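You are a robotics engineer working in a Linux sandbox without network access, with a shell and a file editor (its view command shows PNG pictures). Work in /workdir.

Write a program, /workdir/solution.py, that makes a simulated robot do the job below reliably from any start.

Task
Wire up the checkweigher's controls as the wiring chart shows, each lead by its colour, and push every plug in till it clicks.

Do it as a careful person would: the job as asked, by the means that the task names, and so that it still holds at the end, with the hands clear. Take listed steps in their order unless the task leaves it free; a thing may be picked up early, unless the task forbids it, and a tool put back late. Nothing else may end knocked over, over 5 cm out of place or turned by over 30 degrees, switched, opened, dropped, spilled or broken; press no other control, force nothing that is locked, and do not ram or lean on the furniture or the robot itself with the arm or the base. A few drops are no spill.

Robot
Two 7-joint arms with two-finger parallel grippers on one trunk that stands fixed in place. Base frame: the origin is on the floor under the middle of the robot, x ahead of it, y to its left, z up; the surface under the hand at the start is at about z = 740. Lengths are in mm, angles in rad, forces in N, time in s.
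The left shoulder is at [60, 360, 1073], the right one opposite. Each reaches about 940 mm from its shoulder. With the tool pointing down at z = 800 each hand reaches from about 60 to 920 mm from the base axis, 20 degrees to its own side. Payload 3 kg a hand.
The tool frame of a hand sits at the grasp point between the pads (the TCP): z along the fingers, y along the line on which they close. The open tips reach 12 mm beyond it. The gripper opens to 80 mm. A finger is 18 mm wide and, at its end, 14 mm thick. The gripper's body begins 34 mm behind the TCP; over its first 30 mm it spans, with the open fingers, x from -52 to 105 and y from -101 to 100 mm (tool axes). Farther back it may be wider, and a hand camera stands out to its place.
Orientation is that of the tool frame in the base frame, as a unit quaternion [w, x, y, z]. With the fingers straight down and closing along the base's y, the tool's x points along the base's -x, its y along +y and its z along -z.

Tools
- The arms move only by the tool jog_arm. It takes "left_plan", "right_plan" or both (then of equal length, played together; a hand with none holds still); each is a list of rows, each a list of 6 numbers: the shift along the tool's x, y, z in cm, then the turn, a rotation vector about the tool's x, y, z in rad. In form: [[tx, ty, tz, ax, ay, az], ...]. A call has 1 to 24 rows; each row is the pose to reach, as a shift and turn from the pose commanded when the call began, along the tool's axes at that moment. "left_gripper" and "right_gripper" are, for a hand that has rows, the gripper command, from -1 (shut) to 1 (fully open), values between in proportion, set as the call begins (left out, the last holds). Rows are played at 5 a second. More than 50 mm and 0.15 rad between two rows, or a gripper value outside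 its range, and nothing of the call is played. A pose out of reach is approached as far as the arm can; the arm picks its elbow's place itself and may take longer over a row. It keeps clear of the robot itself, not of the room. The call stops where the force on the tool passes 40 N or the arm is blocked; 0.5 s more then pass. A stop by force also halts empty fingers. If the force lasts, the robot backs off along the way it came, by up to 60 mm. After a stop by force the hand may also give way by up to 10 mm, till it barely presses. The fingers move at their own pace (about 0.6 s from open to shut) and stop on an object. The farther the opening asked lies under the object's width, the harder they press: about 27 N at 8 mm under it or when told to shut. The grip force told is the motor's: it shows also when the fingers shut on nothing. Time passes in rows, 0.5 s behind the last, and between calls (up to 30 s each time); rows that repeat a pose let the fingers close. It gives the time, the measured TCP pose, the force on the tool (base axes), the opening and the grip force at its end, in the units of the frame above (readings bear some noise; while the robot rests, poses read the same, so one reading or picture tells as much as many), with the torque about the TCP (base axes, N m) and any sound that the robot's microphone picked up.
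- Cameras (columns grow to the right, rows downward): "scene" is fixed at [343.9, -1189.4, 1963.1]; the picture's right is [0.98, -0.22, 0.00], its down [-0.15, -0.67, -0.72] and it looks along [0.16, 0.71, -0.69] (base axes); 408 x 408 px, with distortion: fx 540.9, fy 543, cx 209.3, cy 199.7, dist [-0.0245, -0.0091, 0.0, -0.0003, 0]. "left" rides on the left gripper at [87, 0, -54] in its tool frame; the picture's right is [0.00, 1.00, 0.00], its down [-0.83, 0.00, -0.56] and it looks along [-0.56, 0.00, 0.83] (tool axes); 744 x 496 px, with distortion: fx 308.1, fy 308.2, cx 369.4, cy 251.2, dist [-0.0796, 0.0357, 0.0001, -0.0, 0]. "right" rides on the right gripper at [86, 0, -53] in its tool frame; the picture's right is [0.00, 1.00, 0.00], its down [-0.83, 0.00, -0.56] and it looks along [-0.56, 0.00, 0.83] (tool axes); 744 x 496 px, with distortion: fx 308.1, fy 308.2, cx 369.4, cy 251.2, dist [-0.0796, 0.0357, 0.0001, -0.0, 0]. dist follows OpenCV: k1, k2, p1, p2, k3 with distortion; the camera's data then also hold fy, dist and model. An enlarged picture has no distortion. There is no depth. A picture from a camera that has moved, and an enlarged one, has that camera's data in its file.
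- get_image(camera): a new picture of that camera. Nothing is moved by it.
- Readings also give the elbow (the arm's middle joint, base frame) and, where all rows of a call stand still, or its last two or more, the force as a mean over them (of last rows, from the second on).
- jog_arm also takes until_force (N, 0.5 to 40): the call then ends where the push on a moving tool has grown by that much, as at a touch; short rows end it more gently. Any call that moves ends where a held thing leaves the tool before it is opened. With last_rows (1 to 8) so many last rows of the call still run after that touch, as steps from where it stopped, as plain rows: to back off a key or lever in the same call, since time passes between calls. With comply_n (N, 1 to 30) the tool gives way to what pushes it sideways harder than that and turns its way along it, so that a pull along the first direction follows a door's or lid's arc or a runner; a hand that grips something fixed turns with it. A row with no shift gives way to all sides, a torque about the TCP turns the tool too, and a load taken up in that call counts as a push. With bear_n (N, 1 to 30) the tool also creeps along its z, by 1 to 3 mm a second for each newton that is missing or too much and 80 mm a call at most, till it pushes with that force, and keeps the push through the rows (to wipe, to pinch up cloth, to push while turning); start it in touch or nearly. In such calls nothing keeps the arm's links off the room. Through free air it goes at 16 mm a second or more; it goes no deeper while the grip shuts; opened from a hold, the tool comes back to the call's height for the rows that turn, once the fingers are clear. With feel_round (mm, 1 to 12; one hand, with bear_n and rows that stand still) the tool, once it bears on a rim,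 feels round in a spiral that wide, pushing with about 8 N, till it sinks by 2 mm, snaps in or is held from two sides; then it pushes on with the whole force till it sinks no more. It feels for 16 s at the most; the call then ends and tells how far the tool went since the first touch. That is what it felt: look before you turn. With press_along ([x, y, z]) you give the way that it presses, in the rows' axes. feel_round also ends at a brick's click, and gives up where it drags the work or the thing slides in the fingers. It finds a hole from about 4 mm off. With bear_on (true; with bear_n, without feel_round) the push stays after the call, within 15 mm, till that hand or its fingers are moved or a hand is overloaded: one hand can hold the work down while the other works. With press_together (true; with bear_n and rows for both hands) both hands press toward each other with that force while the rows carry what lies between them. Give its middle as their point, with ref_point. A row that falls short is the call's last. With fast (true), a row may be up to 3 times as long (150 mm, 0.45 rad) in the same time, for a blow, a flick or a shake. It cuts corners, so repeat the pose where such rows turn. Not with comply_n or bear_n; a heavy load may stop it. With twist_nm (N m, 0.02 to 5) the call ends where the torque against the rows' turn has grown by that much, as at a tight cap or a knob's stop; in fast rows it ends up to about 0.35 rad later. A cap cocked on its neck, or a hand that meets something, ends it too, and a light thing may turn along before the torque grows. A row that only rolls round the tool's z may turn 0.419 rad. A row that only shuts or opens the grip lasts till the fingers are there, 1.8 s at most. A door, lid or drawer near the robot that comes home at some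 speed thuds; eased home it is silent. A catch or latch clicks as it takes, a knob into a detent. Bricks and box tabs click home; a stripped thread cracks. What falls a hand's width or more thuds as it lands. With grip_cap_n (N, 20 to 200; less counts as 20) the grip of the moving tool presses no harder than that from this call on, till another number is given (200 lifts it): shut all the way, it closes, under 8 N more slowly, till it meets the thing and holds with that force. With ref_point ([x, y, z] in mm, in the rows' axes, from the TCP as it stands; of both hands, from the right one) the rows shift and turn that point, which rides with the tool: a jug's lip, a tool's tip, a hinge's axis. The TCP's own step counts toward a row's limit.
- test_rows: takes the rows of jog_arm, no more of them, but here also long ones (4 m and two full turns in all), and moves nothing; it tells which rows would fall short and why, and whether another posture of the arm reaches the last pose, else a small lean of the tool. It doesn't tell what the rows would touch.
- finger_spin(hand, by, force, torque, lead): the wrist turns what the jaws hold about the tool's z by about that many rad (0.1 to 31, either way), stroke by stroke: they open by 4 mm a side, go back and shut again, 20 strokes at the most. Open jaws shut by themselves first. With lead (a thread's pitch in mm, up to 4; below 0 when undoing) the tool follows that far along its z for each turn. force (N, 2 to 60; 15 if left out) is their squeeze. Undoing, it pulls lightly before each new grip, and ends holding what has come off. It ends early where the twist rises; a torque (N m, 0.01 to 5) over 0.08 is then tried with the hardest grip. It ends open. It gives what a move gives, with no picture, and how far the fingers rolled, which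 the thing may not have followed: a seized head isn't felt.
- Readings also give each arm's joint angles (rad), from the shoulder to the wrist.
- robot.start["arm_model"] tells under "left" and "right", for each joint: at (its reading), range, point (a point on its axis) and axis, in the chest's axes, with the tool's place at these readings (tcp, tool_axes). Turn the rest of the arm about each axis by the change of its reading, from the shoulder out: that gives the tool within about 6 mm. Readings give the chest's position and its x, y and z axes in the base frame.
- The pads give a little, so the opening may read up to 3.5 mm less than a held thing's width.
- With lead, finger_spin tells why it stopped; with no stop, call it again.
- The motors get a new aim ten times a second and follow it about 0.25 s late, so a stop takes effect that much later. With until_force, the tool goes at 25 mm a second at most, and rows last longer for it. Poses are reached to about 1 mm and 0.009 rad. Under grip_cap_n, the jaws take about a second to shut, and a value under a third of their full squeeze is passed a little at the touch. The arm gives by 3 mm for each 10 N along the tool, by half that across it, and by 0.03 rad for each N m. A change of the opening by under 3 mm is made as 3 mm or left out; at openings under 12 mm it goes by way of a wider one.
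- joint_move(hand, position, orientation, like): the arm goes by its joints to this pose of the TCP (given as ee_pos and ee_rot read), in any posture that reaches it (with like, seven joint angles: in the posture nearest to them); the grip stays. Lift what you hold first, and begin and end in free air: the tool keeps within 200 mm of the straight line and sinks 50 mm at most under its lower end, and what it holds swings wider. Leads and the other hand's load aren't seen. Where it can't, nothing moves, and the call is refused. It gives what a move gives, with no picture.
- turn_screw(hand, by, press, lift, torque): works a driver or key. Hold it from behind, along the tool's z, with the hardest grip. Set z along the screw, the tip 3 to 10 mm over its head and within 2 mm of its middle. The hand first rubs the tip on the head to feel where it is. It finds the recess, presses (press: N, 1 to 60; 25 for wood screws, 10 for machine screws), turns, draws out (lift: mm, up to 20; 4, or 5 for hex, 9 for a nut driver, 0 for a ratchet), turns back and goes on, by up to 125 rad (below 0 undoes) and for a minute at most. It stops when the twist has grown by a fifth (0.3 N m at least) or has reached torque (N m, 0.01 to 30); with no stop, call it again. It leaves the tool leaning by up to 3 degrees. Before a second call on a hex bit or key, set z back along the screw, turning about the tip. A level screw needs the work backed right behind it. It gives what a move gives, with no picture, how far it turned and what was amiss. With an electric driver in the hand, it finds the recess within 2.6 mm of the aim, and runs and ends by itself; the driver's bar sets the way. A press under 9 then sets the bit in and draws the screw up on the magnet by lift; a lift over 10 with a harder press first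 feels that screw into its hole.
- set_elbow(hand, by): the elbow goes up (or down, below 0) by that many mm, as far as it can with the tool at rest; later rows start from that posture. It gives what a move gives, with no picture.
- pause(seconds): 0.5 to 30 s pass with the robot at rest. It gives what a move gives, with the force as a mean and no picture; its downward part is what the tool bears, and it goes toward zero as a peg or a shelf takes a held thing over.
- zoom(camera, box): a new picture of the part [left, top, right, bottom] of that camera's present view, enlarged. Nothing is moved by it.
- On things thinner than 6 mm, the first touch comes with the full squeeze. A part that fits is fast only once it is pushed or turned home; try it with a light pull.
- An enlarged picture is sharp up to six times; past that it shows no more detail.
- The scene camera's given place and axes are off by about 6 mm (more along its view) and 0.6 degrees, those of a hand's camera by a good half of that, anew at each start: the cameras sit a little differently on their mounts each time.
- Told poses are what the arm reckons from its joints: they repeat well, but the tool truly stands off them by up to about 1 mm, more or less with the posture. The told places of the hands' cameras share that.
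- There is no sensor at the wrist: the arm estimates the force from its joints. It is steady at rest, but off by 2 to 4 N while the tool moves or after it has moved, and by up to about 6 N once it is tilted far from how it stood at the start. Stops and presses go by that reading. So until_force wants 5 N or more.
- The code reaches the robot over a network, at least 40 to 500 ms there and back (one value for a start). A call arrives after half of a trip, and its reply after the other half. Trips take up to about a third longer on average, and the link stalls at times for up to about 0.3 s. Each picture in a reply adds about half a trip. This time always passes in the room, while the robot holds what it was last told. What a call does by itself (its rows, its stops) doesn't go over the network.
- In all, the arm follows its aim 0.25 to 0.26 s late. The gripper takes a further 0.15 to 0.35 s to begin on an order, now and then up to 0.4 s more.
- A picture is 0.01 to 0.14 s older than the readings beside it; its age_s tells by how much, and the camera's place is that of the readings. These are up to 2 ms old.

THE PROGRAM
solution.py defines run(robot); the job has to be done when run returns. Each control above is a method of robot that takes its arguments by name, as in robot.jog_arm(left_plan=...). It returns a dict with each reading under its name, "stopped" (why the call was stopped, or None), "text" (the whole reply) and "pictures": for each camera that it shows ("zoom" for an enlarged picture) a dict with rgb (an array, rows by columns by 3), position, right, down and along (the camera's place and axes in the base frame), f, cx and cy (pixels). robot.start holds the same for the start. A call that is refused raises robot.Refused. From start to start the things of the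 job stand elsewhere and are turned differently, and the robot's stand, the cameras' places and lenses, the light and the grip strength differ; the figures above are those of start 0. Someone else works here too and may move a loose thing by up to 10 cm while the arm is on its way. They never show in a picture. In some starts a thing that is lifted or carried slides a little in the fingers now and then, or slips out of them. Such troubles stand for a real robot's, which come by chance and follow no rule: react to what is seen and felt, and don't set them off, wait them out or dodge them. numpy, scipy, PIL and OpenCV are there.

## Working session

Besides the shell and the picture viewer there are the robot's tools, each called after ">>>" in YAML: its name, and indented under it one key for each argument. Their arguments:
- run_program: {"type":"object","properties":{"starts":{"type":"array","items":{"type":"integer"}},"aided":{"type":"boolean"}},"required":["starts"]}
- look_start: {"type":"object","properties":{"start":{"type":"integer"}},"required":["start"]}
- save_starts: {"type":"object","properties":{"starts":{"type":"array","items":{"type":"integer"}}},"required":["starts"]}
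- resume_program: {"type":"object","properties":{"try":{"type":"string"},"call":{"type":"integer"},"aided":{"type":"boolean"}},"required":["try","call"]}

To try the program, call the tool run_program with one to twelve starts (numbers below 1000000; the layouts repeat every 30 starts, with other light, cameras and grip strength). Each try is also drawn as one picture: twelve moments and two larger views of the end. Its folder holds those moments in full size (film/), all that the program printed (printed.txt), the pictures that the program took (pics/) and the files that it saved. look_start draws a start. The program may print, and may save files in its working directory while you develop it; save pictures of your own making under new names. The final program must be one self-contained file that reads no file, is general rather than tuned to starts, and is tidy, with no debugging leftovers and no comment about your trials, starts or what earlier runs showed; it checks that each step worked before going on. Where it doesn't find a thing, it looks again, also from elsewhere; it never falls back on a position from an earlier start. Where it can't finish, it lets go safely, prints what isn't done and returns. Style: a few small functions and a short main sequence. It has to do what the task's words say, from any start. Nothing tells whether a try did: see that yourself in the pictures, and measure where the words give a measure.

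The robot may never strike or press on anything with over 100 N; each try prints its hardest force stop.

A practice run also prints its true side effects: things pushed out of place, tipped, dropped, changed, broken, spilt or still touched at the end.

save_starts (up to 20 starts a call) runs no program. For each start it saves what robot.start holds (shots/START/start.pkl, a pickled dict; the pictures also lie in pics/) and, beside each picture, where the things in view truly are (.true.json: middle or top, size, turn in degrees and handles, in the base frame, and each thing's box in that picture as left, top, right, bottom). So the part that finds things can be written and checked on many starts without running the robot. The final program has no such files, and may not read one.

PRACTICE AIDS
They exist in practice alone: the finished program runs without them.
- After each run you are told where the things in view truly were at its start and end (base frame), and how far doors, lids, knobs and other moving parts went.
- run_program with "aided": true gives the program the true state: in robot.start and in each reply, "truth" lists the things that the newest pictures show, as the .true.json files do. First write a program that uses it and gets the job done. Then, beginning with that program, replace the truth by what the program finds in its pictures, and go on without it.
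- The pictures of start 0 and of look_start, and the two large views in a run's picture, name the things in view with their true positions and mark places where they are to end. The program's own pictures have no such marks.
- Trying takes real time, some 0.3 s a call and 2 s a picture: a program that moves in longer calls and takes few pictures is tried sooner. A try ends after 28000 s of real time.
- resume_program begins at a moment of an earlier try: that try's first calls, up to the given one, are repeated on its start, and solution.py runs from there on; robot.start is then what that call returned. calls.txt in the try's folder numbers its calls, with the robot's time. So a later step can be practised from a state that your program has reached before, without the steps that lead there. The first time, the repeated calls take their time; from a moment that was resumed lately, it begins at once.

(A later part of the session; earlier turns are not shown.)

>>> run_program:
  starts: [26,56,58,29,89,21,25,4,6,7,13,17]
  aided: true

```text
start 26: the program ran to its end; ended at 553 s after 325 calls; force stops 1, the hardest at 40 N; side effects: none; picture: runs/030_start26/film.png
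truly, at the start (base frame, mm): green lead middle [431.0, 112.0, 743.0]; green plug middle [544.0, 178.0, 747.0], turned -79.0 degrees; green plug middle [561.0, 96.0, 747.0], turned -79.0 degrees; yellow lead middle [408.0, 270.0, 743.0]; yellow plug middle [529.0, 320.0, 747.0], turned -86.0 degrees; yellow plug middle [534.0, 236.0, 747.0], turned -86.0 degrees; red lead middle [406.0, -136.0, 744.0]; red plug middle [520.0, -71.0, 747.0], turned -78.0 degrees; red plug middle [536.0, -154.0, 747.0], turned -80.0 degrees; blue lead middle [460.0, 2.0, 743.0]; blue plug middle [582.0, 50.0, 747.0], turned -87.0 degrees; blue plug middle [586.0, -34.0, 747.0], turned -87.0 degrees; black lead middle [395.0, -231.0, 744.0]; black plug middle [518.0, -222.0, 747.0], turned -105.0 degrees; black plug middle [511.0, -303.0, 747.0], turned -105.0 degrees; wiring chart middle [869.0, 27.0, 873.0], turned -88.0 degrees
truly, at the end (base frame, mm): green lead middle [523.0, 162.0, 759.0]; green plug middle [645.0, 215.0, 780.0], turned -90.0 degrees; green plug middle [645.0, 114.0, 780.0], turned -90.0 degrees; yellow lead middle [535.0, 194.0, 763.0]; yellow plug middle [645.0, 315.0, 780.0], turned -90.0 degrees; yellow plug middle [645.0, 72.0, 780.0], turned -90.0 degrees; red lead middle [541.0, -106.0, 760.0]; red plug middle [645.0, -240.0, 780.0], turned -90.0 degrees; blue lead middle [525.0, -82.0, 758.0]; blue plug middle [645.0, -12.0, 780.0], turned -90.0 degrees; blue plug middle [645.0, -150.0, 780.0], turned -90.0 degrees; black lead middle [541.0, -188.0, 762.0]; black plug middle [645.0, -54.0, 780.0], turned -89.0 degrees; black plug middle [645.0, -325.0, 780.0], turned -90.0 degrees

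start 56: the program ran to its end; ended at 711 s after 354 calls; force stops 1, the hardest at 40 N; side effects: none; picture: runs/030_start56/film.png
truly, at the start (base frame, mm): green lead middle [431.0, 112.0, 743.0]; green plug middle [544.0, 178.0, 747.0], turned -78.0 degrees; green plug middle [561.0, 96.0, 747.0], turned -78.0 degrees; yellow lead middle [408.0, 270.0, 743.0]; yellow plug middle [529.0, 320.0, 747.0], turned -86.0 degrees; yellow plug middle [534.0, 236.0, 747.0], turned -86.0 degrees; red lead middle [406.0, -136.0, 744.0]; red plug middle [520.0, -71.0, 747.0], turned -78.0 degrees; red plug middle [536.0, -154.0, 747.0], turned -80.0 degrees; blue lead middle [460.0, 2.0, 743.0]; blue plug middle [582.0, 50.0, 747.0], turned -87.0 degrees; blue plug middle [586.0, -34.0, 747.0], turned -87.0 degrees; black lead middle [395.0, -230.0, 744.0]; black plug middle [518.0, -222.0, 747.0], turned -105.0 degrees; black plug middle [511.0, -302.0, 747.0], turned -105.0 degrees; wiring chart middle [869.0, 27.0, 873.0], turned -88.0 degrees
truly, at the end (base frame, mm): green lead middle [523.0, 163.0, 759.0]; green plug middle [645.0, 215.0, 780.0], turned -90.0 degrees; green plug middle [645.0, 114.0, 780.0], turned -90.0 degrees; yellow lead middle [535.0, 194.0, 764.0]; yellow plug middle [645.0, 315.0, 780.0], turned -90.0 degrees; yellow plug middle [645.0, 72.0, 780.0], turned -90.0 degrees; red lead middle [542.0, -100.0, 764.0]; red plug middle [645.0, 30.0, 780.0], turned -89.0 degrees; red plug middle [645.0, -240.0, 780.0], turned -91.0 degrees; blue lead middle [525.0, -78.0, 758.0]; blue plug middle [645.0, -12.0, 780.0], turned -90.0 degrees; blue plug middle [645.0, -150.0, 780.0], turned -90.0 degrees; black lead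 middle [542.0, -189.0, 763.0]; black plug middle [645.0, -54.0, 780.0], turned -90.0 degrees; black plug middle [645.0, -325.0, 780.0], turned -90.0 degrees

start 58: the program ran to its end; ended at 942 s after 511 calls; force stops 1, the hardest at 40 N; side effects: none; picture: runs/030_start58/film.png
truly, at the start (base frame, mm): green lead middle [524.0, 150.0, 744.0]; green plug middle [644.0, 186.0, 747.0], turned -94.0 degrees; green plug middle [652.0, 108.0, 747.0], turned -92.0 degrees; yellow lead middle [496.0, 221.0, 744.0]; yellow plug middle [583.0, 320.0, 747.0], turned -60.0 degrees; yellow plug middle [625.0, 246.0, 747.0], turned -61.0 degrees; red lead middle [467.0, -107.0, 743.0]; red plug middle [549.0, -6.0, 748.0], turned -55.0 degrees; red plug middle [596.0, -75.0, 747.0], turned -62.0 degrees; blue lead middle [546.0, -1.0, 743.0]; blue plug middle [671.0, 39.0, 747.0], turned -91.0 degrees; blue plug middle [670.0, -45.0, 747.0], turned -91.0 degrees; black lead middle [543.0, -129.0, 744.0]; black plug middle [675.0, -134.0, 747.0], turned -109.0 degrees; black plug middle [643.0, -211.0, 747.0], turned -111.0 degrees
truly, at the end (base frame, mm): green lead middle [623.0, 164.0, 758.0]; green plug middle [745.0, 215.0, 780.0], turned -90.0 degrees; green plug middle [745.0, 114.0, 780.0], turned -90.0 degrees; yellow lead middle [635.0, 192.0, 763.0]; yellow plug middle [745.0, 315.0, 780.0], turned -90.0 degrees; yellow plug middle [745.0, 72.0, 780.0], turned -90.0 degrees; red lead middle [641.0, -112.0, 768.0]; red plug middle [745.0, 30.0, 780.0], turned -90.0 degrees; red plug middle [745.0, -240.0, 780.0], turned -90.0 degrees; blue lead middle [624.0, -81.0, 759.0]; blue plug middle [745.0, -12.0, 780.0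], turned -90.0 degrees; blue plug middle [745.0, -149.0, 780.0], turned -91.0 degrees; black lead middle [642.0, -188.0, 760.0]; black plug middle [745.0, -54.0, 780.0], turned -90.0 degrees; black plug middle [745.0, -325.0, 780.0], turned -90.0 degrees

start 29: the program ran to its end; ended at 490 s after 314 calls; force stops 1, the hardest at 40 N; side effects: none; picture: runs/030_start29/film.png
truly, at the start (base frame, mm): green lead middle [447.0, 153.0, 743.0]; green plug middle [577.0, 171.0, 747.0], turned -101.0 degrees; green plug middle [561.0, 88.0, 747.0], turned -101.0 degrees; yellow lead middle [493.0, 280.0, 743.0]; yellow plug middle [622.0, 302.0, 747.0], turned -99.0 degrees; yellow plug middle [609.0, 219.0, 747.0], turned -99.0 degrees; red lead middle [446.0, -108.0, 743.0]; red plug middle [571.0, -88.0, 747.0], turned -97.0 degrees; red plug middle [567.0, -163.0, 747.0], turned -99.0 degrees; blue lead middle [490.0, 1.0, 743.0]; blue plug middle [613.0, 48.0, 747.0], turned -89.0 degrees; blue plug middle [616.0, -36.0, 747.0], turned -87.0 degrees; black lead middle [506.0, -224.0, 743.0]; black plug middle [635.0, -197.0, 747.0], turned -97.0 degrees; black plug middle [624.0, -281.0, 747.0], turned -97.0 degrees
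truly, at the end (base frame, mm): green lead middle [573.0, 160.0, 758.0]; green plug middle [694.0, 215.0, 779.0], turned -90.0 degrees; green plug middle [695.0, 114.0, 780.0], turned -90.0 degrees; yellow lead middle [585.0, 194.0, 763.0]; yellow plug middle [695.0, 315.0, 780.0], turned -90.0 degrees; yellow plug middle [695.0, 72.0, 780.0], turned -90.0 degrees; red lead middle [590.0, -102.0, 763.0]; red plug middle [695.0, 30.0, 780.0], turned -90.0 degrees; red plug middle [695.0, -239.0, 780.0], turned -91.0 degrees; blue lead middle [575.0, -72.0, 757.0]; blue plug middle [695.0, -12.0, 780.0], turned -90.0 degrees; blue plug middle [695.0, -150.0, 780.0], turned -90.0 degrees; black lead middle [591.0, -190.0, 761.0]; black plug middle [695.0, -54.0, 780.0], turned -90.0 degrees; black plug middle [695.0, -325.0, 780.0], turned -90.0 degrees

start 89: the program ran to its end; ended at 560 s after 314 calls; force stops 1, the hardest at 40 N; side effects: none; picture: runs/030_start89/film.png
truly, at the start (base frame, mm): green lead middle [447.0, 153.0, 743.0]; green plug middle [577.0, 171.0, 747.0], turned -101.0 degrees; green plug middle [561.0, 88.0, 747.0], turned -101.0 degrees; yellow lead middle [493.0, 279.0, 743.0]; yellow plug middle [622.0, 301.0, 747.0], turned -99.0 degrees; yellow plug middle [609.0, 218.0, 747.0], turned -99.0 degrees; red lead middle [446.0, -108.0, 743.0]; red plug middle [571.0, -88.0, 747.0], turned -97.0 degrees; red plug middle [567.0, -163.0, 747.0], turned -99.0 degrees; blue lead middle [490.0, 1.0, 743.0]; blue plug middle [613.0, 48.0, 747.0], turned -89.0 degrees; blue plug middle [616.0, -36.0, 747.0], turned -87.0 degrees; black lead middle [506.0, -224.0, 743.0]; black plug middle [635.0, -198.0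, 747.0], turned -97.0 degrees; black plug middle [624.0, -281.0, 747.0], turned -97.0 degrees
truly, at the end (base frame, mm): green lead middle [573.0, 161.0, 758.0]; green plug middle [695.0, 215.0, 779.0], turned -90.0 degrees; green plug middle [695.0, 114.0, 780.0], turned -90.0 degrees; yellow lead middle [585.0, 194.0, 763.0]; yellow plug middle [695.0, 315.0, 780.0], turned -90.0 degrees; yellow plug middle [695.0, 72.0, 780.0], turned -90.0 degrees; red lead middle [591.0, -102.0, 762.0]; red plug middle [695.0, 30.0, 780.0], turned -89.0 degrees; red plug middle [695.0, -240.0, 780.0], turned -90.0 degrees; blue lead middle [575.0, -73.0, 757.0]; blue plug middle [695.0, -12.0, 780.0], turned -90.0 degrees; blue plug middle [695.0, -150.0, 780.0], turned -90.0 degrees; black lead middle [591.0, -191.0, 761.0]; black plug middle [695.0, -54.0, 780.0], turned -90.0 degrees; black plug middle [695.0, -325.0, 780.0], turned -90.0 degrees

start 21: the program ran to its end; ended at 602 s after 358 calls; force stops 0; side effects: none; picture: runs/030_start21/film.png
truly, at the start (base frame, mm): green lead middle [379.0, 149.0, 743.0]; green plug middle [510.0, 153.0, 747.0], turned -107.0 degrees; green plug middle [486.0, 73.0, 747.0], turned -107.0 degrees; yellow lead middle [376.0, 307.0, 743.0]; yellow plug middle [498.0, 355.0, 747.0], turned -87.0 degrees; yellow plug middle [502.0, 272.0, 747.0], turned -87.0 degrees; red lead middle [418.0, -113.0, 743.0]; red plug middle [504.0, -23.0, 747.0], turned -55.0 degrees; red plug middle [553.0, -91.0, 747.0], turned -55.0 degrees; blue lead middle [454.0, 38.0, 744.0]; blue plug middle [569.0, 93.0, 747.0], turned -81.0 degrees; blue plug middle [581.0, 10.0, 747.0], turned -81.0 degrees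; black lead middle [381.0, -213.0, 743.0]; black plug middle [492.0, -142.0, 747.0], turned -76.0 degrees; black plug middle [512.0, -223.0, 747.0], turned -76.0 degrees; wiring chart middle [871.0, 2.0, 873.0], turned -89.0 degrees
truly, at the end (base frame, mm): green lead middle [523.0, 214.0, 759.0]; green plug middle [645.0, 265.0, 780.0], turned -90.0 degrees; green plug middle [645.0, 164.0, 780.0], turned -90.0 degrees; yellow lead middle [535.0, 244.0, 764.0]; yellow plug middle [645.0, 365.0, 780.0], turned -90.0 degrees; yellow plug middle [645.0, 122.0, 780.0], turned -90.0 degrees; red lead middle [540.0, -52.0, 766.0]; red plug middle [645.0, 80.0, 779.0], turned -90.0 degrees; red plug middle [645.0, -190.0, 780.0], turned -90.0 degrees; blue lead middle [526.0, -27.0, 759.0]; blue plug middle [645.0, 38.0, 780.0], turned -90.0 degrees; blue plug middle [645.0, -100.0, 780.0], turned -90.0 degrees; black lead middle [540.0, -139.0, 767.0]; black plug middle [645.0, -4.0, 780.0], turned -90.0 degrees; black plug middle [645.0, -275.0, 780.0], turned -90.0 degrees

start 25: the program ran to its end; ended at 608 s after 340 calls; force stops 0; side effects: none; picture: runs/030_start25/film.png
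truly, at the start (base frame, mm): green lead middle [546.0, 191.0, 743.0]; green plug middle [678.0, 187.0, 747.0], turned -110.0 degrees; green plug middle [648.0, 109.0, 747.0], turned -110.0 degrees; yellow lead middle [526.0, 303.0, 743.0]; yellow plug middle [657.0, 317.0, 747.0], turned -103.0 degrees; yellow plug middle [638.0, 235.0, 747.0], turned -103.0 degrees; red lead middle [551.0, 5.0, 743.0]; red plug middle [698.0, 8.0, 747.0], turned -103.0 degrees; red plug middle [641.0, -67.0, 747.0], turned -99.0 degrees; blue lead middle [543.0, 23.0, 744.0]; blue plug middle [668.0, 59.0, 747.0], turned -91.0 degrees; blue plug middle [666.0, -25.0, 747.0], turned -97.0 degrees; black lead middle [443.0, -130.0, 741.0]; black plug middle [574.0, -135.0, 747.0], turned -110.0 degrees; black plug middle [545.0, -213.0, 747.0], turned -110.0 degrees
truly, at the end (base frame, mm): green lead middle [623.0, 163.0, 757.0]; green plug middle [744.0, 215.0, 779.0], turned -90.0 degrees; green plug middle [745.0, 114.0, 780.0], turned -90.0 degrees; yellow lead middle [635.0, 194.0, 763.0]; yellow plug middle [745.0, 315.0, 780.0], turned -90.0 degrees; yellow plug middle [745.0, 72.0, 780.0], turned -90.0 degrees; red lead middle [640.0, -104.0, 762.0]; red plug middle [745.0, 30.0, 780.0], turned -90.0 degrees; red plug middle [745.0, -240.0, 780.0], turned -90.0 degrees; blue lead middle [624.0, -81.0, 759.0]; blue plug middle [745.0, -12.0, 780.0], turned -90.0 degrees; blue plug middle [745.0, -150.0, 780.0], turned -90.0 degrees; black lead middle [641.0, -188.0, 764.0]; black plug middle [745.0, -54.0, 780.0], turned -90.0 degrees; black plug middle [745.0, -325.0, 780.0], turned -90.0 degrees

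start 4: the program ran to its end; ended at 523 s after 315 calls; force stops 1, the hardest at 40 N; side effects: none; picture: runs/030_start4/film.png
truly, at the start (base frame, mm): green lead middle [415.0, 108.0, 743.0]; green plug middle [540.0, 150.0, 747.0], turned -90.0 degrees; green plug middle [540.0, 66.0, 747.0], turned -90.0 degrees; yellow lead middle [438.0, 239.0, 743.0]; yellow plug middle [555.0, 298.0, 747.0], turned -82.0 degrees; yellow plug middle [567.0, 215.0, 747.0], turned -82.0 degrees; red lead middle [396.0, -124.0, 744.0]; red plug middle [507.0, -54.0, 747.0], turned -75.0 degrees; red plug middle [528.0, -135.0, 747.0], turned -75.0 degrees; blue lead middle [451.0, -46.0, 743.0]; blue plug middle [574.0, 10.0, 747.0], turned -84.0 degrees; blue plug middle [574.0, -75.0, 747.0], turned -81.0 degrees; black lead middle [430.0, -380.0, 743.0]; black plug middle [535.0, -301.0, 747.0], turned -72.0 degrees; black plug middle [561.0, -380.0, 747.0], turned -72.0 degrees; wiring chart middle [884.0, 57.0, 873.0], turned -92.0 degrees
truly, at the end (base frame, mm): green lead middle [523.0, 111.0, 758.0]; green plug middle [645.0, 165.0, 780.0], turned -90.0 degrees; green plug middle [645.0, 64.0, 780.0], turned -90.0 degrees; yellow lead middle [535.0, 144.0, 763.0]; yellow plug middle [645.0, 265.0, 780.0], turned -90.0 degrees; yellow plug middle [645.0, 22.0, 780.0], turned -90.0 degrees; red lead middle [541.0, -156.0, 763.0]; red plug middle [645.0, -20.0, 780.0], turned -90.0 degrees; red plug middle [645.0, -290.0, 780.0], turned -90.0 degrees; blue lead middle [525.0, -130.0, 758.0]; blue plug middle [645.0, -62.0, 780.0], turned -90.0 degrees; blue plug middle [645.0, -200.0, 780.0], turned -90.0 degrees; black lead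 middle [540.0, -240.0, 764.0]; black plug middle [645.0, -104.0, 780.0], turned -90.0 degrees; black plug middle [645.0, -375.0, 780.0], turned -90.0 degrees

start 6: the program ran to its end; ended at 713 s after 354 calls; force stops 1, the hardest at 40 N; side effects: none; picture: runs/030_start6/film.png
truly, at the start (base frame, mm): green lead middle [453.0, 185.0, 743.0]; green plug middle [575.0, 233.0, 747.0], turned -87.0 degrees; green plug middle [579.0, 150.0, 747.0], turned -87.0 degrees; yellow lead middle [426.0, 410.0, 743.0]; yellow plug middle [556.0, 391.0, 747.0], turned -117.0 degrees; yellow plug middle [518.0, 316.0, 747.0], turned -117.0 degrees; red lead middle [444.0, 4.0, 744.0]; red plug middle [564.0, 65.0, 747.0], turned -79.0 degrees; red plug middle [571.0, -18.0, 747.0], turned -83.0 degrees; blue lead middle [418.0, 38.0, 743.0]; blue plug middle [530.0, 106.0, 747.0], turned -78.0 degrees; blue plug middle [548.0, 25.0, 747.0], turned -79.0 degrees; black lead middle [393.0, -146.0, 743.0]; black plug middle [512.0, -91.0, 747.0], turned -84.0 degrees; black plug middle [521.0, -175.0, 747.0], turned -84.0 degrees; wiring chart middle [884.0, 82.0, 873.0], turned -89.0 degrees
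truly, at the end (base frame, mm): green lead middle [523.0, 215.0, 759.0]; green plug middle [645.0, 265.0, 780.0], turned -90.0 degrees; green plug middle [645.0, 164.0, 780.0], turned -90.0 degrees; yellow lead middle [534.0, 245.0, 764.0]; yellow plug middle [645.0, 365.0, 780.0], turned -90.0 degrees; yellow plug middle [645.0, 122.0, 780.0], turned -90.0 degrees; red lead middle [541.0, -55.0, 762.0]; red plug middle [645.0, 80.0, 780.0], turned -90.0 degrees; red plug middle [645.0, -190.0, 780.0], turned -90.0 degrees; blue lead middle [524.0, -30.0, 759.0]; blue plug middle [645.0, 38.0, 780.0], turned -90.0 degrees; blue plug middle [645.0, -100.0, 780.0], turned -90.0 degrees; black lead middle [541.0, -138.0, 764.0]; black plug middle [645.0, -4.0, 780.0], turned -90.0 degrees; black plug middle [645.0, -275.0, 780.0], turned -90.0 degrees

start 7: the program ran to its end; ended at 576 s after 298 calls; force stops 0; side effects: none; picture: runs/030_start7/film.png
truly, at the start (base frame, mm): green lead middle [468.0, 22.0, 744.0]; green plug middle [571.0, 92.0, 748.0], turned -78.0 degrees; green plug middle [604.0, 14.0, 747.0], turned -75.0 degrees; yellow lead middle [456.0, 119.0, 744.0]; yellow plug middle [542.0, 220.0, 747.0], turned -60.0 degrees; yellow plug middle [584.0, 146.0, 747.0], turned -59.0 degrees; red lead middle [461.0, -175.0, 743.0]; red plug middle [566.0, -95.0, 747.0], turned -73.0 degrees; red plug middle [592.0, -175.0, 747.0], turned -71.0 degrees; blue lead middle [497.0, -97.0, 744.0]; blue plug middle [624.0, -52.0, 747.0], turned -89.0 degrees; blue plug middle [618.0, -136.0, 747.0], turned -87.0 degrees; black lead middle [466.0, -312.0, 743.0]; black plug middle [597.0, -306.0, 747.0], turned -106.0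 degrees; black plug middle [574.0, -387.0, 747.0], turned -106.0 degrees; wiring chart middle [912.0, -82.0, 873.0], turned -88.0 degrees
truly, at the end (base frame, mm): green lead middle [573.0, 64.0, 758.0]; green plug middle [695.0, 115.0, 780.0], turned -90.0 degrees; green plug middle [695.0, 14.0, 780.0], turned -90.0 degrees; yellow lead middle [585.0, 93.0, 763.0]; yellow plug middle [695.0, 215.0, 780.0], turned -90.0 degrees; yellow plug middle [695.0, -28.0, 780.0], turned -90.0 degrees; red lead middle [591.0, -204.0, 762.0]; red plug middle [695.0, -70.0, 780.0], turned -90.0 degrees; red plug middle [695.0, -340.0, 780.0], turned -90.0 degrees; blue lead middle [575.0, -184.0, 758.0]; blue plug middle [695.0, -112.0, 780.0], turned -90.0 degrees; blue plug middle [695.0, -250.0, 780.0], turned -90.0 degrees; black lead middle [590.0, -289.0, 764.0]; black plug middle [695.0, -425.0, 780.0], turned -90.0 degrees

start 13: the program ran to its end; ended at 553 s after 304 calls; force stops 0; side effects: none; picture: runs/030_start13/film.png
truly, at the start (base frame, mm): green lead middle [490.0, 90.0, 743.0]; green plug middle [609.0, 145.0, 747.0], turned -82.0 degrees; green plug middle [618.0, 65.0, 747.0], turned -85.0 degrees; yellow lead middle [457.0, 203.0, 743.0]; yellow plug middle [565.0, 274.0, 747.0], turned -73.0 degrees; yellow plug middle [590.0, 195.0, 747.0], turned -80.0 degrees; red lead middle [468.0, -104.0, 744.0]; red plug middle [598.0, -122.0, 747.0], turned -115.0 degrees; red plug middle [561.0, -197.0, 747.0], turned -116.0 degrees; blue lead middle [488.0, -25.0, 744.0]; blue plug middle [612.0, 15.0, 747.0], turned -90.0 degrees; blue plug middle [612.0, -69.0, 747.0], turned -91.0 degrees; black lead middle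 [438.0, -313.0, 743.0]; black plug middle [565.0, -278.0, 747.0], turned -93.0 degrees; black plug middle [560.0, -362.0, 747.0], turned -93.0 degrees
truly, at the end (base frame, mm): green lead middle [573.0, 112.0, 759.0]; green plug middle [695.0, 165.0, 780.0], turned -90.0 degrees; green plug middle [695.0, 64.0, 780.0], turned -90.0 degrees; yellow lead middle [585.0, 144.0, 763.0]; yellow plug middle [695.0, 265.0, 780.0], turned -90.0 degrees; yellow plug middle [695.0, 22.0, 780.0], turned -90.0 degrees; red lead middle [591.0, -154.0, 761.0]; red plug middle [695.0, -290.0, 780.0], turned -90.0 degrees; blue lead middle [575.0, -127.0, 757.0]; blue plug middle [695.0, -62.0, 780.0], turned -90.0 degrees; black lead middle [591.0, -239.0, 761.0]; black plug middle [695.0, -375.0, 780.0], turned -90.0 degrees

start 17: the program ran to its end; ended at 795 s after 372 calls; force stops 0; side effects: none; picture: runs/030_start17/film.png
truly, at the start (base frame, mm): green lead middle [484.0, 146.0, 744.0]; green plug middle [614.0, 164.0, 747.0], turned -100.0 degrees; green plug middle [599.0, 83.0, 747.0], turned -101.0 degrees; yellow lead middle [539.0, 307.0, 743.0]; yellow plug middle [656.0, 367.0, 747.0], turned -81.0 degrees; yellow plug middle [668.0, 284.0, 747.0], turned -81.0 degrees; red lead middle [546.0, -49.0, 743.0]; red plug middle [676.0, -29.0, 747.0], turned -100.0 degrees; red plug middle [662.0, -111.0, 747.0], turned -100.0 degrees; blue lead middle [560.0, 83.0, 743.0]; blue plug middle [685.0, 124.0, 747.0], turned -90.0 degrees; blue plug middle [684.0, 40.0, 747.0], turned -90.0 degrees; black lead middle [454.0, -141.0, 742.0]; black plug middle [585.0, -154.0, 747.0], turned -114.0 degrees; black plug middle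 [551.0, -230.0, 747.0], turned -114.0 degrees
truly, at the end (base frame, mm): green lead middle [625.0, 209.0, 759.0]; green plug middle [745.0, 265.0, 780.0], turned -90.0 degrees; green plug middle [745.0, 164.0, 780.0], turned -90.0 degrees; yellow lead middle [634.0, 244.0, 764.0]; yellow plug middle [745.0, 365.0, 780.0], turned -90.0 degrees; yellow plug middle [745.0, 122.0, 780.0], turned -90.0 degrees; red lead middle [641.0, -54.0, 760.0]; red plug middle [745.0, 80.0, 780.0], turned -90.0 degrees; blue lead middle [625.0, -29.0, 758.0]; blue plug middle [745.0, 38.0, 780.0], turned -90.0 degrees; blue plug middle [745.0, -100.0, 780.0], turned -90.0 degrees; black lead middle [641.0, -138.0, 761.0]; black plug middle [745.0, -275.0, 780.0], turned -90.0 degrees
```

```bash
cd /workdir && python3 dev/sm.py 30 26 56 58 29 89 4
```

```text
===== 030_start4 #313 
#162   close [-127.3 -57.2] 16.84 0.53 room 3.85  <red port 3 right>
#164   tow True 260.00 [-232.0 -76.3] [-303.2 20.3] PLAN 25.74 110.00 120 -60 [-218.8 -47.9] -26.20 27.96 15.56 15.56 
#167    ! [] stopped in row 3 (right hand): the force on the tool passed its limit at 40 N (the readings are from after the stop); the commanded pose is now the measured   <red port 3 right>
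#171   towed [0.3 -0.0 2.9] 3.50 [1.4 -1.4 0.9]  <red port 3 right>
#180   close [-212.5 -40.2] -38.94 0.55 room 13.46  <red port 3 right>
#189   held [-1.5 -0.0 1.8] 6.14 0.62 13.90 red  <red port 3 right>
#201   close [-198.7 -104.9] -23.16 0.52 room 0.98  <red belt encoder right>
#203   tow True 260.00 [-232.8 -86.8] [-280.5 -72.1] PLAN 9.40 40.00 50 20 [-242.9 -85.8] -20.09 27.50 13.87 13.87 
#206    ! [] stopped in row 3 (right hand): the force on the tool changed by as much as was asked; the commanded pose now lies on the row's line, as far along as the tool  <red belt encoder right>
#206   grasp [-0.0 0.3 5.2] 17.60 [1.6 -0.2 1.7]  <red belt encoder right>
#214   close [-197.2 -121.8] -68.17 0.57 room 0.00  <red belt encoder right>
#216   tow True 260.00 [-218.9 -66.4] [-298.9 -69.0] PLAN 18.60 60.00 80 70 [-242.3 -89.5] -19.97 27.63 14.59 14.59 
#222   towed [-0.0 0.1 3.0] 3.50 [0.5 -0.3 -0.6]  <red belt encoder right>
#230   close [-280.6 -117.8] -82.12 0.66 room 48.68  <red belt encoder right>
#246    ! []  OUT OF REACH  <red belt encoder right>
#282    ! steep route [-2.087, -0.436, 2.403, 2.459, 1.929, 0.288, -1.834]  <black port 5 right>
===== 030_start26 #323 
#138   close [-111.2 188.1] -21.46 0.47 room 4.22  <yellow port 2 left>
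#140   tow True 260.00 [-154.7 206.6] [-219.0 234.2] PLAN 10.27 50.00 70 0 [-172.7 214.8] -22.73 25.91 13.69 13.69 
#143    ! [] stopped in row 3 (left hand): the force on the tool passed its limit at 40 N (the readings are from after the stop); the commanded pose is now the measured o  <yellow port 2 left>
#146   towed [0.1 -0.1 3.1] 2.70 [-1.1 -1.8 -0.4]  <yellow port 2 left>
#154   close [-184.3 194.3] -46.34 0.63 room 18.79  <yellow port 2 left>
#178   close [-128.7 -184.2] 10.20 0.55 room 0.00  <red belt encoder right>
#180   tow True 260.00 [-175.1 -193.2] [-264.2 -180.4] PLAN 14.70 50.00 90 -20 [-214.1 -184.4] -4.52 25.77 14.36 14.36 
#184   grasp [-0.8 0.6 1.1] 3.10 [-2.1 2.7 6.4]  <red belt encoder right>
#195   close [-214.3 -187.7] 6.48 0.57 room 12.21  <red belt encoder right>
#219    ! [] stopped in row 3 (right hand): the force on the tool changed by as much as was asked; the commanded pose now lies on the row's line, as far along as the tool  <red port 3 right>
#238   close [-180.3 -334.6] -57.77 0.57 room 35.34  <black warning beacon right>
#239    ! []  OUT OF REACH  <black warning beacon right>
#241    ! [] stopped in row 3 (right hand): the force on the tool changed by as much as was asked; the commanded pose now lies on the row's line, as far along as the tool  <black warning beacon right>
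#259   close [-112.3 -274.4] -78.18 0.56 room 15.80  <black port 5 right>
#261    ! [] stopped in row 7 (right hand): the force on the tool changed by as much as was asked; the commanded pose now lies on the row's line, as far along as the tool  <black port 5 right>
#261   grasp [1.5 0.8 13.7] 33.70 [1.0 0.9 0.8]  <black port 5 right>
#269   close [-95.5 -269.4] -64.22 0.50 room 3.53  <black port 5 right>
#271   tow True 260.00 [-184.6 -185.9] [-287.6 -295.0] PLAN 37.91 140.00 150 20 [-171.7 -228.1] 7.24 21.83 16.84 16.84 
#278   towed [-1.0 -1.1 3.3] 3.10 [-0.3 1.4 0.3]  <black port 5 right>
#286   close [-199.5 -213.1] 60.87 0.58 room 39.82  <black port 5 right>
#292    ! steep route [0.541, 0.204, -0.072, 2.608, 1.696, 0.251, -2.248]  <black port 5 right>
===== 030_start29 #312 
#95   close [-89.6 170.7] 9.53 0.53 room 0.00  <green load cell left>
#97   tow True 260.00 [-135.6 161.5] [-186.9 130.4] PLAN 11.00 50.00 60 20 [-141.2 151.3] 24.65 28.03 15.80 15.80 
#103   towed [0.2 -0.6 2.6] 3.20 [1.1 0.3 1.7]  <green load cell left>
#111   close [-139.3 165.4] 36.60 0.56 room 17.10  <green load cell left>
#154   close [-100.2 184.2] -16.70 0.43 room 1.75  <yellow port 2 left>
#156   tow True 260.00 [-163.3 206.2] [-245.7 242.6] PLAN 13.20 70.00 90 0 [-181.1 215.1] -22.37 28.99 15.26 15.26 
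#160    ! [] stopped in row 1 (left hand): the force on the tool passed its limit at 40 N (the readings are from after the stop); the commanded pose is now the measured o  <yellow port 2 left>
#162   towed [0.7 0.2 2.6] 3.20 [1.2 0.9 0.6]  <yellow port 2 left>
#170   close [-201.7 190.2] -45.47 0.64 room 22.61  <yellow port 2 left>
#194   close [-147.4 -193.1] -7.37 0.55 room 7.04  <red belt encoder right>
#196   tow True 260.00 [-253.7 -181.2] [-351.4 -130.7] PLAN 29.81 110.00 110 -20 [-249.5 -171.8] -17.81 22.60 13.43 11.41 
#202   towed [0.4 0.6 4.8] 3.50 [2.5 0.5 1.2]  <red belt encoder right>
#211   close [-251.0 -180.9] -24.67 0.61 room 14.44  <red belt encoder right>
===== 030_start56 #352 
#22 cal right [658.6 31.2 779.7] 0.02 [3.564, 3.024, -2.334, -0.004, -0.0, 0.004] 20 1.00 
#146   close [-102.8 184.9] -20.24 0.44 room 1.56  <yellow port 2 left>
#148   tow True 260.00 [-164.8 210.4] [-235.8 247.1] PLAN 12.54 70.00 80 0 [-172.8 216.3] -25.25 26.51 18.98 18.98 
#154   towed [0.7 0.5 3.4] 2.90 [0.0 0.1 0.5]  <yellow port 2 left>
#162   close [-190.2 194.5] -45.87 0.61 room 20.14  <yellow port 2 left>
#186   close [-128.6 -185.0] 9.51 0.56 room 0.00  <red belt encoder right>
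#188   tow True 215.00 [-175.2 -193.6] [-264.2 -180.0] PLAN 16.84 50.00 90 -20 [-214.1 -184.5] -5.20 25.05 14.16 14.16 
#194   towed [0.6 -0.4 3.2] 2.90 [1.5 0.5 -0.2]  <red belt encoder right>
#203   close [-215.3 -184.8] 4.83 0.60 room 11.72  <red belt encoder right>
#224   close [-140.5 -77.8] 34.98 0.58 room 7.71  <red port 3 right>
#226   tow True 260.00 [-224.5 -145.1] [-249.8 -176.1] PLAN 38.01 110.00 40 0 [-169.3 -101.4] 38.69 21.44 16.96 16.96 
#229    ! [] stopped in row 3 (right hand): the force on the tool changed by as much as was asked; the commanded pose now lies on the row's line, as far along as the tool  <red port 3 right>
#232   towed [0.0 -0.4 3.3] 2.90 [2.4 1.6 0.3]  <red port 3 right>
#240   close [-180.7 -81.7] 53.87 0.59 room 0.00  <red port 3 right>
#242   tow True 260.00 [-226.4 -146.0] [-316.2 -152.1] PLAN 18.80 80.00 90 -50 [-240.0 -128.6] 23.55 28.48 19.91 12.03 
#246    ! [] stopped in row 1 (right hand): the force on the tool passed its limit at 40 N (the readings are from after the stop); the commanded pose is now the measured   <red port 3 right>
#248   towed [-0.4 0.4 2.5] 4.30 [2.6 0.5 0.3]  <red port 3 right>
#256   close [-275.6 -94.5] 61.66 0.62 room 46.19  <red port 3 right>
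#299   close [-137.2 -208.9] -72.96 0.57 room 0.00  <black port 5 right>
#301   tow True 260.00 [-200.4 -162.8] [-283.4 -218.5] PLAN 16.44 100.00 100 0 [-193.8 -184.5] 5.54 25.85 20.76 20.76 
#307   towed [0.4 -0.0 3.1] 2.90 [1.7 2.7 0.2]  <black port 5 right>
#315   close [-219.6 -175.9] 45.03 0.54 room 37.64  <black port 5 right>
===== 030_start58 #509 
#138   close [-77.3 203.9] 25.81 0.55 room 4.39  <yellow port 2 left>
#140   tow True 260.00 [-216.7 190.8] [-279.2 327.1] PLAN 38.96 150.00 150 -30 [-186.0 215.1] -31.91 24.29 22.71 14.31 
#144    ! [] stopped in row 1 (left hand): the force on the tool passed its limit at 40 N (the readings are from after the stop); the commanded pose is now the measured o  <yellow port 2 left>
#147   towed [-0.2 0.4 2.8] 2.70 [3.7 -0.6 1.1]  <yellow port 2 left>
#155   close [-180.6 177.6] -65.88 0.62 room 12.21  <yellow port 2 left>
#179   close [-159.4 -77.5] 10.18 0.56 room 0.00  <red port 3 right>
#181   tow True 260.00 [-312.7 -108.2] [-338.9 39.5] PLAN 64.27 160.00 150 -90 [-241.8 -74.1] -19.80 15.78 13.25 13.25 
#188   towed [-0.5 -0.3 2.4] 3.00 [1.8 0.5 2.4]  <red port 3 right>
#197   close [-213.8 -42.3] -52.98 0.53 room 18.53  <red port 3 right>
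#218   close [-204.3 -117.3] -42.00 0.50 room 2.66  <red belt encoder right>
#220   tow True 260.00 [-256.5 -48.0] [-333.8 30.3] PLAN 42.66 90.00 110 30 [-273.3 -36.0] -48.14 29.17 18.83 18.83 
#226   towed [0.1 0.1 3.0] 3.00 [1.5 1.0 -0.4]  <red belt encoder right>
#244   close [-305.8 -24.2] -101.23 0.50 room 0.00  <red belt encoder right>
#246   tow True 260.00 [-295.5 25.6] [-384.2 40.6] PLAN 26.34 50.00 90 90 [-340.9 15.3] -30.23 32.53 22.02 22.02 
#252   towed [-0.1 0.1 2.8] 3.00 [1.2 0.9 1.5]  <red belt encoder right>
#270   tow False 305.00 [-259.3 68.5] [-256.5 198.5] PLAN 103.01 40.00 130 80 [-260.8 158.7] -96.12 23.21 37.54 20.72 
#273    ! [] stopped in row 3 (right hand): the force on the tool changed by as much as was asked; the commanded pose now lies on the row's line, as far along as the tool  <red belt encoder right>
#273   grasp [0.3 0.5 4.8] 17.80 [0.8 0.6 2.2]  <red belt encoder right>
#291   tow False 295.00 [-254.4 58.6] [-258.3 188.6] PLAN 103.06 40.00 130 90 [-261.1 148.6] -93.89 22.78 43.21 23.14 
#294    ! [] stopped in row 3 (right hand): the force on the tool changed by as much as was asked; the commanded pose now lies on the row's line, as far along as the tool  <red belt encoder right>
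#294   grasp [-0.7 -0.2 4.6] 18.40 [1.0 0.6 2.5]  <red belt encoder right>
#312   tow False 295.00 [-256.5 55.6] [-246.3 145.1] PLAN 102.28 40.00 90 80 [-258.5 107.1] -107.77 26.16 40.54 14.67 
#315    ! [] stopped in row 3 (right hand): the force on the tool changed by as much as was asked; the commanded pose now lies on the row's line, as far along as the tool  <red belt encoder right>
#315   grasp [0.7 0.6 4.8] 17.80 [0.9 0.8 2.2]  <red belt encoder right>
#333   tow False 295.00 [-256.5 52.4] [-243.6 141.4] PLAN 104.05 40.00 90 80 [-257.0 103.8] -109.54 28.44 41.49 11.70 
#337   grasp [-0.0 -0.3 0.6] 0.00 [0.1 2.8 4.3]  <red belt encoder right>
#339   towed [-0.6 -1.0 2.3] 0.00 [1.9 -1.8 1.6]  <red belt encoder right>
#344  seen red [-200.9 -99.8] 45.86 0.75 0.14 
#345  seen red [-22.1 -3.5] 25.83 0.58 0.16 
#346  seen red [-124.4 -57.2] 30.60 0.47 0.27 
#349  seen red [-151.0 -27.2] 26.57 0.80 0.26 
#350  seen red [-38.9 19.3] -4.22 0.55 0.15 
#351  seen red [-32.1 73.8] 44.42 0.29 0.19 
#354  seen red [-147.6 -171.5] 34.90 0.78 0.12 
#355  seen red [-25.7 -102.7] 21.98 0.55 0.22 
#356  seen red [-24.2 36.5] 36.52 0.26 0.17 
#358    ! ['heard: thud']    <red belt encoder right>
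#366   tow False 420.00 [-129.4 -249.1] [-169.2 -245.8] PLAN 10.60 60.00 40 30 [-113.6 -267.9] -21.55 30.94 52.16 51.34 
#372   towed [-1.3 -1.0 3.2] 3.00 [1.2 0.5 0.6]  <red belt encoder right>
#380   close [-96.4 -264.5] -37.52 0.58 room 67.99  <red belt encoder right>
#382   tow True 260.00 [-125.4 -241.1] [-154.4 -233.7] PLAN 7.65 40.00 30 20 [-118.1 -250.9] -25.14 64.55 57.12 54.41 
#388   towed [-0.5 -1.0 3.1] 3.00 [1.4 1.1 2.9]  <red belt encoder right>
#397   close [-149.8 -115.9] -41.90 0.57 room 29.93  <black port 5 right>
#418   close [-222.6 -213.1] -71.78 0.60 room 20.95  <black warning beacon right>
#437  check belt encoder [6.3 1.1 0.0] 1.79 0.22 black 
#439  check belt encoder [5.7 -2.4 0.0] 2.02 0.25 black 
#449  check port 3 [-0.9 -0.7 0.0] 2.68 0.48 red 
#453    ! pushed again port 3 0.89 True -0.29 [-21.1 4.1 5.0] 13.20  <black warning beacon right>
===== 030_start89 #312 
#95   close [-88.7 171.0] 10.89 0.56 room 0.00  <green load cell left>
#97   tow True 260.00 [-134.6 161.0] [-186.1 130.2] PLAN 11.00 50.00 60 20 [-140.4 151.1] 24.60 27.47 15.56 15.56 
#103   towed [0.3 0.4 2.8] 2.90 [0.3 -0.6 0.5]  <green load cell left>
#111   close [-136.3 164.8] 36.06 0.59 room 17.04  <green load cell left>
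#154   close [-99.3 183.4] -18.42 0.47 room 0.01  <yellow port 2 left>
#156   tow True 260.00 [-162.2 206.8] [-243.5 245.3] PLAN 13.20 70.00 90 0 [-179.5 216.5] -23.66 29.31 15.03 15.03 
#160    ! [] stopped in row 1 (left hand): the force on the tool passed its limit at 40 N (the readings are from after the stop); the commanded pose is now the measured o  <yellow port 2 left>
#162   towed [0.4 0.4 3.2] 2.50 [1.7 -1.2 -0.4]  <yellow port 2 left>
#170   close [-200.7 191.8] -46.92 0.66 room 22.59  <yellow port 2 left>
#194   close [-147.8 -192.4] -6.69 0.54 room 7.00  <red belt encoder right>
#196   tow True 260.00 [-254.0 -180.0] [-361.3 -126.2] PLAN 20.60 110.00 120 -20 [-259.3 -167.7] -18.56 28.41 13.61 7.70 
#202   towed [2.1 0.5 3.9] 2.90 [0.6 -1.4 0.1]  <red belt encoder right>
#211   close [-262.7 -169.4] -20.32 0.63 room 26.73  <red belt encoder right>
#298  check port 5 [0.4 1.4 0.0] 1.21 0.32 black 
#310  check load cell [-0.9 -0.3 0.0] 0.04 0.51 green 
```

```bash
cd /workdir && python3 dev/sm.py 30 6 7 13 17 21 25
```

```text
===== 030_start6 #352 
#133    ! []  OUT OF REACH  <yellow photo eye left>
#135    ! []  OUT OF REACH  <yellow photo eye left>
#136    ! []  OUT OF REACH  <yellow photo eye left>
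#143   close [-116.9 193.6] -28.39 0.55 room 0.00  <yellow port 2 left>
#145   tow True 260.00 [-149.6 211.8] [-216.0 234.0] PLAN 10.40 40.00 70 10 [-178.2 220.2] -20.05 31.05 17.08 17.08 
#148    ! [] stopped in row 3 (left hand): the force on the tool changed by as much as was asked; the commanded pose now lies on the row's line, as far along as the tool   <yellow port 2 left>
#151   towed [-0.7 0.1 3.4] 3.40 [0.3 0.4 1.4]  <yellow port 2 left>
#159   close [-194.4 195.8] -61.86 0.61 room 26.65  <yellow port 2 left>
#176    ! []  OUT OF REACH  <yellow port 2 left>
#187   close [-88.2 -31.9] 26.14 0.45 room 0.00  <red port 3 left>
#189   tow True 260.00 [-229.8 -56.4] [-276.4 86.2] PLAN 50.37 150.00 150 -70 [-186.6 -27.0] -28.64 20.78 20.30 19.34 
#193    ! [] stopped in row 1 (left hand): the force on the tool passed its limit at 40 N (the readings are from after the stop); the commanded pose is now the measured o  <red port 3 left>
#196   towed [0.9 -0.1 3.2] 3.40 [0.0 0.2 0.0]  <red port 3 left>
#209   close [-175.5 -41.6] -50.47 0.50 room 0.00  <red port 3 left>
#211   tow True 260.00 [-197.4 -9.0] [-265.8 49.5] PLAN 30.10 40.00 90 10 [-236.0 22.5] -42.15 25.84 19.30 19.30 
#217   towed [0.9 -0.8 2.9] 3.40 [1.2 0.8 1.3]  <red port 3 left>
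#230   close [-202.7 40.2] -10.89 0.57 room 39.98  <red port 3 left>
#238   sight -24.00 None [-0.0 0.1 -0.0] [-0.37, 0.822, 0.916, 2.037, -1.599, 0.7, 1.621]  <red port 3 left>
#259   grasp [-2.0 -0.6 0.5] 13.40 [-2.7 1.1 2.4]  <red belt encoder right>
#277   close [-152.2 -171.7] 6.49 0.38 room 1.25  <black port 5 right>
#279   tow True 195.00 [-199.4 -177.0] [-269.0 -184.8] PLAN 10.00 50.00 70 0 [-219.1 -179.2] 6.49 28.94 14.22 14.22 
#285   towed [-1.4 -1.4 3.7] 3.40 [-0.7 0.2 2.2]  <black port 5 right>
#294   close [-218.5 -174.6] 10.24 0.53 room 28.35  <black port 5 right>
#298   grasp [-2.1 -0.7 0.3] 13.60 [-0.3 1.7 2.5]  <black port 5 right>
===== 030_start7 #296 
#38   held [0.6 -0.5 -0.1] 2.51 0.56 13.30 blue  <blue reject valve right>
#138   close [-73.3 198.3] 18.45 0.56 room 0.00  <yellow port 2 left>
#140   tow True 260.00 [-215.5 194.9] [-265.0 336.5] PLAN 38.37 150.00 150 -40 [-180.4 218.1] -35.21 26.69 23.74 20.86 
#147   towed [0.7 -0.2 3.0] 3.20 [-3.5 0.9 1.2]  <yellow port 2 left>
#155   close [-171.1 182.3] -61.80 0.59 room 16.34  <yellow port 2 left>
#243   close [-102.2 -227.7] 23.15 0.51 room 2.19  <black port 5 right>
#245   tow True 260.00 [-136.0 -243.5] [-182.0 -263.1] PLAN 7.40 40.00 50 0 [-144.9 -247.3] 23.15 26.79 17.66 17.66 
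#251   towed [-0.4 -0.2 2.2] 3.20 [-2.1 -0.4 -0.5]  <black port 5 right>
#259   close [-145.2 -237.1] 41.06 0.53 room 26.03  <black port 5 right>
===== 030_start13 #302 
#138   close [-88.5 193.3] -11.20 0.60 room 2.07  <yellow port 2 left>
#140   tow True 260.00 [-163.2 212.0] [-246.8 245.3] PLAN 13.80 80.00 90 0 [-171.4 218.0] -18.83 27.41 19.99 19.99 
#146   towed [0.4 -0.2 3.1] 2.90 [0.1 0.7 -0.4]  <yellow port 2 left>
#154   close [-191.6 191.5] -37.71 0.64 room 17.89  <yellow port 2 left>
#163   held [3.2 0.6 1.0] -1.11 0.56 13.40 yellow  <yellow port 2 left>
#239  seen black [-124.5 -234.7] 32.28 0.71 0.37 
#242   close [-124.5 -235.2] 31.73 0.49 room 5.70  <black port 5 right>
#244   tow True 260.00 [-155.5 -256.4] [-183.4 -267.5] PLAN 7.99 40.00 30 -10 [-147.4 -249.4] 26.61 27.93 39.77 39.77 
#250   towed [-0.1 0.5 2.4] 3.00 [0.5 -0.4 1.3]  <black port 5 right>
#258   close [-147.2 -239.6] 41.26 0.54 room 26.43  <black port 5 right>
#279  check reject valve [-2.0 0.5 0.0] -1.78 0.44 blue 
#283    ! pushed again reject valve 2.01 True 0.52 [-24.2 -2.9 4.2] 13.40  <black port 5 right>
===== 030_start17 #370 
#92  seen green [-95.9 -88.1] -39.22 0.75 0.36 
#95   close [-96.3 -86.1] -40.49 0.48 room 2.49  <green port 1 left>
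#97   tow True 260.00 [-155.4 -22.1] [-292.1 8.4] PLAN 23.40 90.00 140 40 [-206.3 -19.0] -20.69 31.43 16.29 16.29 
#104   towed [0.2 -0.2 2.6] 3.00 [1.4 0.1 1.5]  <green port 1 left>
#112   close [-257.2 -8.1] -76.44 0.56 room 66.61  <green port 1 left>
#124   push [7.6 0.5 -0.2] [-31.1 5.8 8.2] 13.50 heard: snap  <green port 1 left>
#155   close [-83.7 196.0] -10.43 0.58 room 2.37  <yellow port 2 left>
#157   tow True 260.00 [-167.8 217.6] [-253.7 268.7] PLAN 16.40 90.00 100 -10 [-173.3 228.1] -24.81 29.52 17.16 17.16 
#163   towed [-0.4 -0.0 2.5] 3.00 [0.0 0.0 0.9]  <yellow port 2 left>
#171   close [-194.4 198.9] -54.95 0.58 room 29.93  <yellow port 2 left>
#195   close [-103.0 -190.9] -10.11 0.59 room 1.74  <red belt encoder right>
#197   tow True 260.00 [-208.5 -174.3] [-311.8 -136.7] PLAN 67.74 110.00 110 -10 [-206.6 -169.1] -14.98 9.62 15.26 10.34 
#203   towed [-0.2 -0.5 3.3] 3.30 [0.9 0.8 0.7]  <red belt encoder right>
#212   close [-208.1 -175.7] -17.09 0.60 room 18.83  <red belt encoder right>
#235   close [-119.6 -43.8] 40.21 0.49 room 3.90  <red port 3 left>
#237   tow True 260.00 [-168.5 -90.2] [-151.8 -158.2] PLAN 95.87 70.00 70 60 [-144.0 -89.5] 74.08 21.80 11.66 5.24 
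#240    ! [] stopped in row 3 (left hand): the force on the tool changed by as much as was asked; the commanded pose now lies on the row's line, as far along as the tool   <red port 3 left>
#240   grasp [0.2 0.1 4.5] 18.00 [-1.8 -1.0 2.7]  <red port 3 left>
#252   close [-120.2 -43.1] 47.62 0.53 room 3.82  <red port 3 left>
#254   tow True 260.00 [-156.9 -87.7] [-169.6 -146.3] PLAN 63.87 60.00 60 30 [-145.3 -91.2] 66.05 22.65 13.82 10.11 
#260   towed [-0.1 -0.7 2.6] 3.00 [0.1 1.3 0.0]  <red port 3 left>
#272   close [-145.0 -92.6] 64.23 0.56 room 22.10  <red port 3 left>
#317   close [-145.9 -221.5] 23.10 0.46 room 9.69  <black port 5 right>
#319   tow True 260.00 [-178.8 -239.0] [-206.9 -249.3] PLAN 6.40 40.00 30 -10 [-169.9 -233.7] 22.83 32.79 44.77 44.77 
#325   towed [0.8 0.3 3.5] 3.00 [-0.3 -0.5 0.5]  <black port 5 right>
#333   close [-182.1 -215.7] 56.24 0.56 room 30.91  <black port 5 right>
#368  check load cell [-0.8 0.6 0.0] -0.16 0.51 green 
#370  check photo eye [-1.0 0.9 0.0] 0.34 0.55 yellow 
===== 030_start21 #356 
#95   close [-169.9 -18.3] -57.49 0.57 room 25.80  <green port 1 left>
#138   close [-162.2 190.8] 1.67 0.58 room 4.78  <yellow port 2 left>
#140   tow True 260.00 [-218.6 200.0] [-258.0 230.8] PLAN 44.16 60.00 50 -10 [-204.0 205.9] -24.81 22.79 29.05 29.05 
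#143    ! [] stopped in row 3 (left hand): the force on the tool changed by as much as was asked; the commanded pose now lies on the row's line, as far along as the tool   <yellow port 2 left>
#146   towed [-0.2 0.2 2.9] 3.50 [-0.5 1.9 -0.8]  <yellow port 2 left>
#154   close [-247.7 177.0] -82.36 0.62 room 32.42  <yellow port 2 left>
#178   close [-111.6 -174.6] 35.96 0.49 room 1.28  <red belt encoder right>
#180   tow True 260.00 [-254.1 -238.0] [-269.7 -295.9] PLAN 71.79 160.00 60 60 [-148.7 -197.6] 28.17 10.31 16.12 16.12 
#184   grasp [-0.6 -1.3 0.8] 6.70 [0.6 0.3 3.8]  <red belt encoder right>
#186   towed [-0.4 -1.3 2.4] 6.70 [0.1 1.5 0.7]  <red belt encoder right>
#195   close [-167.2 -183.3] 61.57 0.46 room 8.17  <red belt encoder right>
#199   grasp [-0.3 -0.9 1.3] 15.40 [2.7 -0.6 7.0]  <red belt encoder right>
#204   held [0.8 -0.5 -3.1] -7.07 0.51 13.40 red  <red belt encoder right>
#237   close [-183.1 -141.3] 42.76 0.50 room 0.00  <red port 3 right>
#239   tow True 260.00 [-209.7 -169.5] [-257.7 -183.4] PLAN 10.49 40.00 50 -30 [-221.3 -166.4] 25.14 35.86 28.12 28.12 
#242    ! [] stopped in row 3 (right hand): the force on the tool changed by as much as was asked; the commanded pose now lies on the row's line, as far along as the tool  <red port 3 right>
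#245   towed [0.1 0.5 2.9] 3.20 [0.7 2.3 1.1]  <red port 3 right>
#248    ! ['heard: thud']    <red port 3 right>
#253   close [-211.8 -113.3] 85.90 0.62 room 3.44  <red port 3 right>
#255   tow True 260.00 [-216.9 -163.0] [-286.7 -157.3] PLAN 18.00 50.00 70 -80 [-240.6 -137.6] 23.20 38.30 18.14 18.14 
#261   towed [0.4 0.5 2.9] 3.20 [1.3 0.6 0.2]  <red port 3 right>
#269   close [-275.7 -110.9] 90.06 0.64 room 41.98  <red port 3 right>
#275    ! steep route [1.25, 0.278, -0.358, 2.527, 1.915, 0.23, -2.171]  <red port 3 right>
#297    ! steep route [0.89, 0.305, -0.504, 2.519, 1.874, 0.276, -2.103]  <black warning beacon right>
#312   close [-208.8 -243.5] 64.10 0.61 room 67.62  <black port 5 right>
#333  check reject valve [-2.1 -0.6 0.0] 0.87 0.49 blue 
#337    ! pushed again reject valve 2.06 True 2.39 [-21.0 -2.3 2.9] 13.40  <black port 5 right>
===== 030_start25 #338 
#138   close [-108.7 186.6] -23.70 0.43 room 1.25  <yellow port 2 left>
#140   tow True 260.00 [-160.7 210.6] [-237.0 234.4] PLAN 12.60 60.00 80 10 [-180.1 214.8] -18.90 26.03 17.88 17.88 
#146   towed [-0.2 0.2 3.5] 3.10 [0.0 1.5 -0.3]  <yellow port 2 left>
#154   close [-191.4 188.9] -53.80 0.56 room 22.63  <yellow port 2 left>
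#178   close [-66.8 -21.1] -13.29 0.56 room 7.03  <red port 3 right>
#180   tow True 260.00 [-102.6 -12.6] [-136.7 8.3] PLAN 8.40 40.00 40 -20 [-99.9 -7.8] -23.74 26.33 20.71 20.71 
#186   towed [-0.6 0.0 2.9] 3.10 [2.4 -0.4 -0.1]  <red port 3 right>
#197   close [-102.9 -4.6] -23.27 0.49 room 2.41  <red port 3 left>
#199   tow True 260.00 [-137.3 9.7] [-166.1 18.2] PLAN 5.40 40.00 30 0 [-127.9 5.7] -17.98 40.47 46.05 46.05 
#205   towed [-0.8 -0.2 2.4] 3.10 [1.2 2.0 -0.7]  <red port 3 left>
#218   close [-129.4 9.4] -14.08 0.58 room 44.61  <red port 3 left>
#263   close [-190.2 -162.6] -22.58 0.49 room 2.49  <black port 5 right>
#265   tow True 260.00 [-234.3 -146.0] [-293.5 -136.5] PLAN 10.00 50.00 60 10 [-244.5 -147.2] -12.33 27.56 17.11 17.11 
#271   towed [-0.4 -0.2 3.1] 3.10 [0.7 -0.8 0.7]  <black port 5 right>
#280   close [-247.1 -145.1] -13.63 0.63 room 32.02  <black port 5 right>
#301   close [-210.8 -251.0] -67.72 0.65 room 67.93  <black warning beacon right>
#336  check load cell [-0.9 0.3 0.0] 0.41 0.47 green 
```

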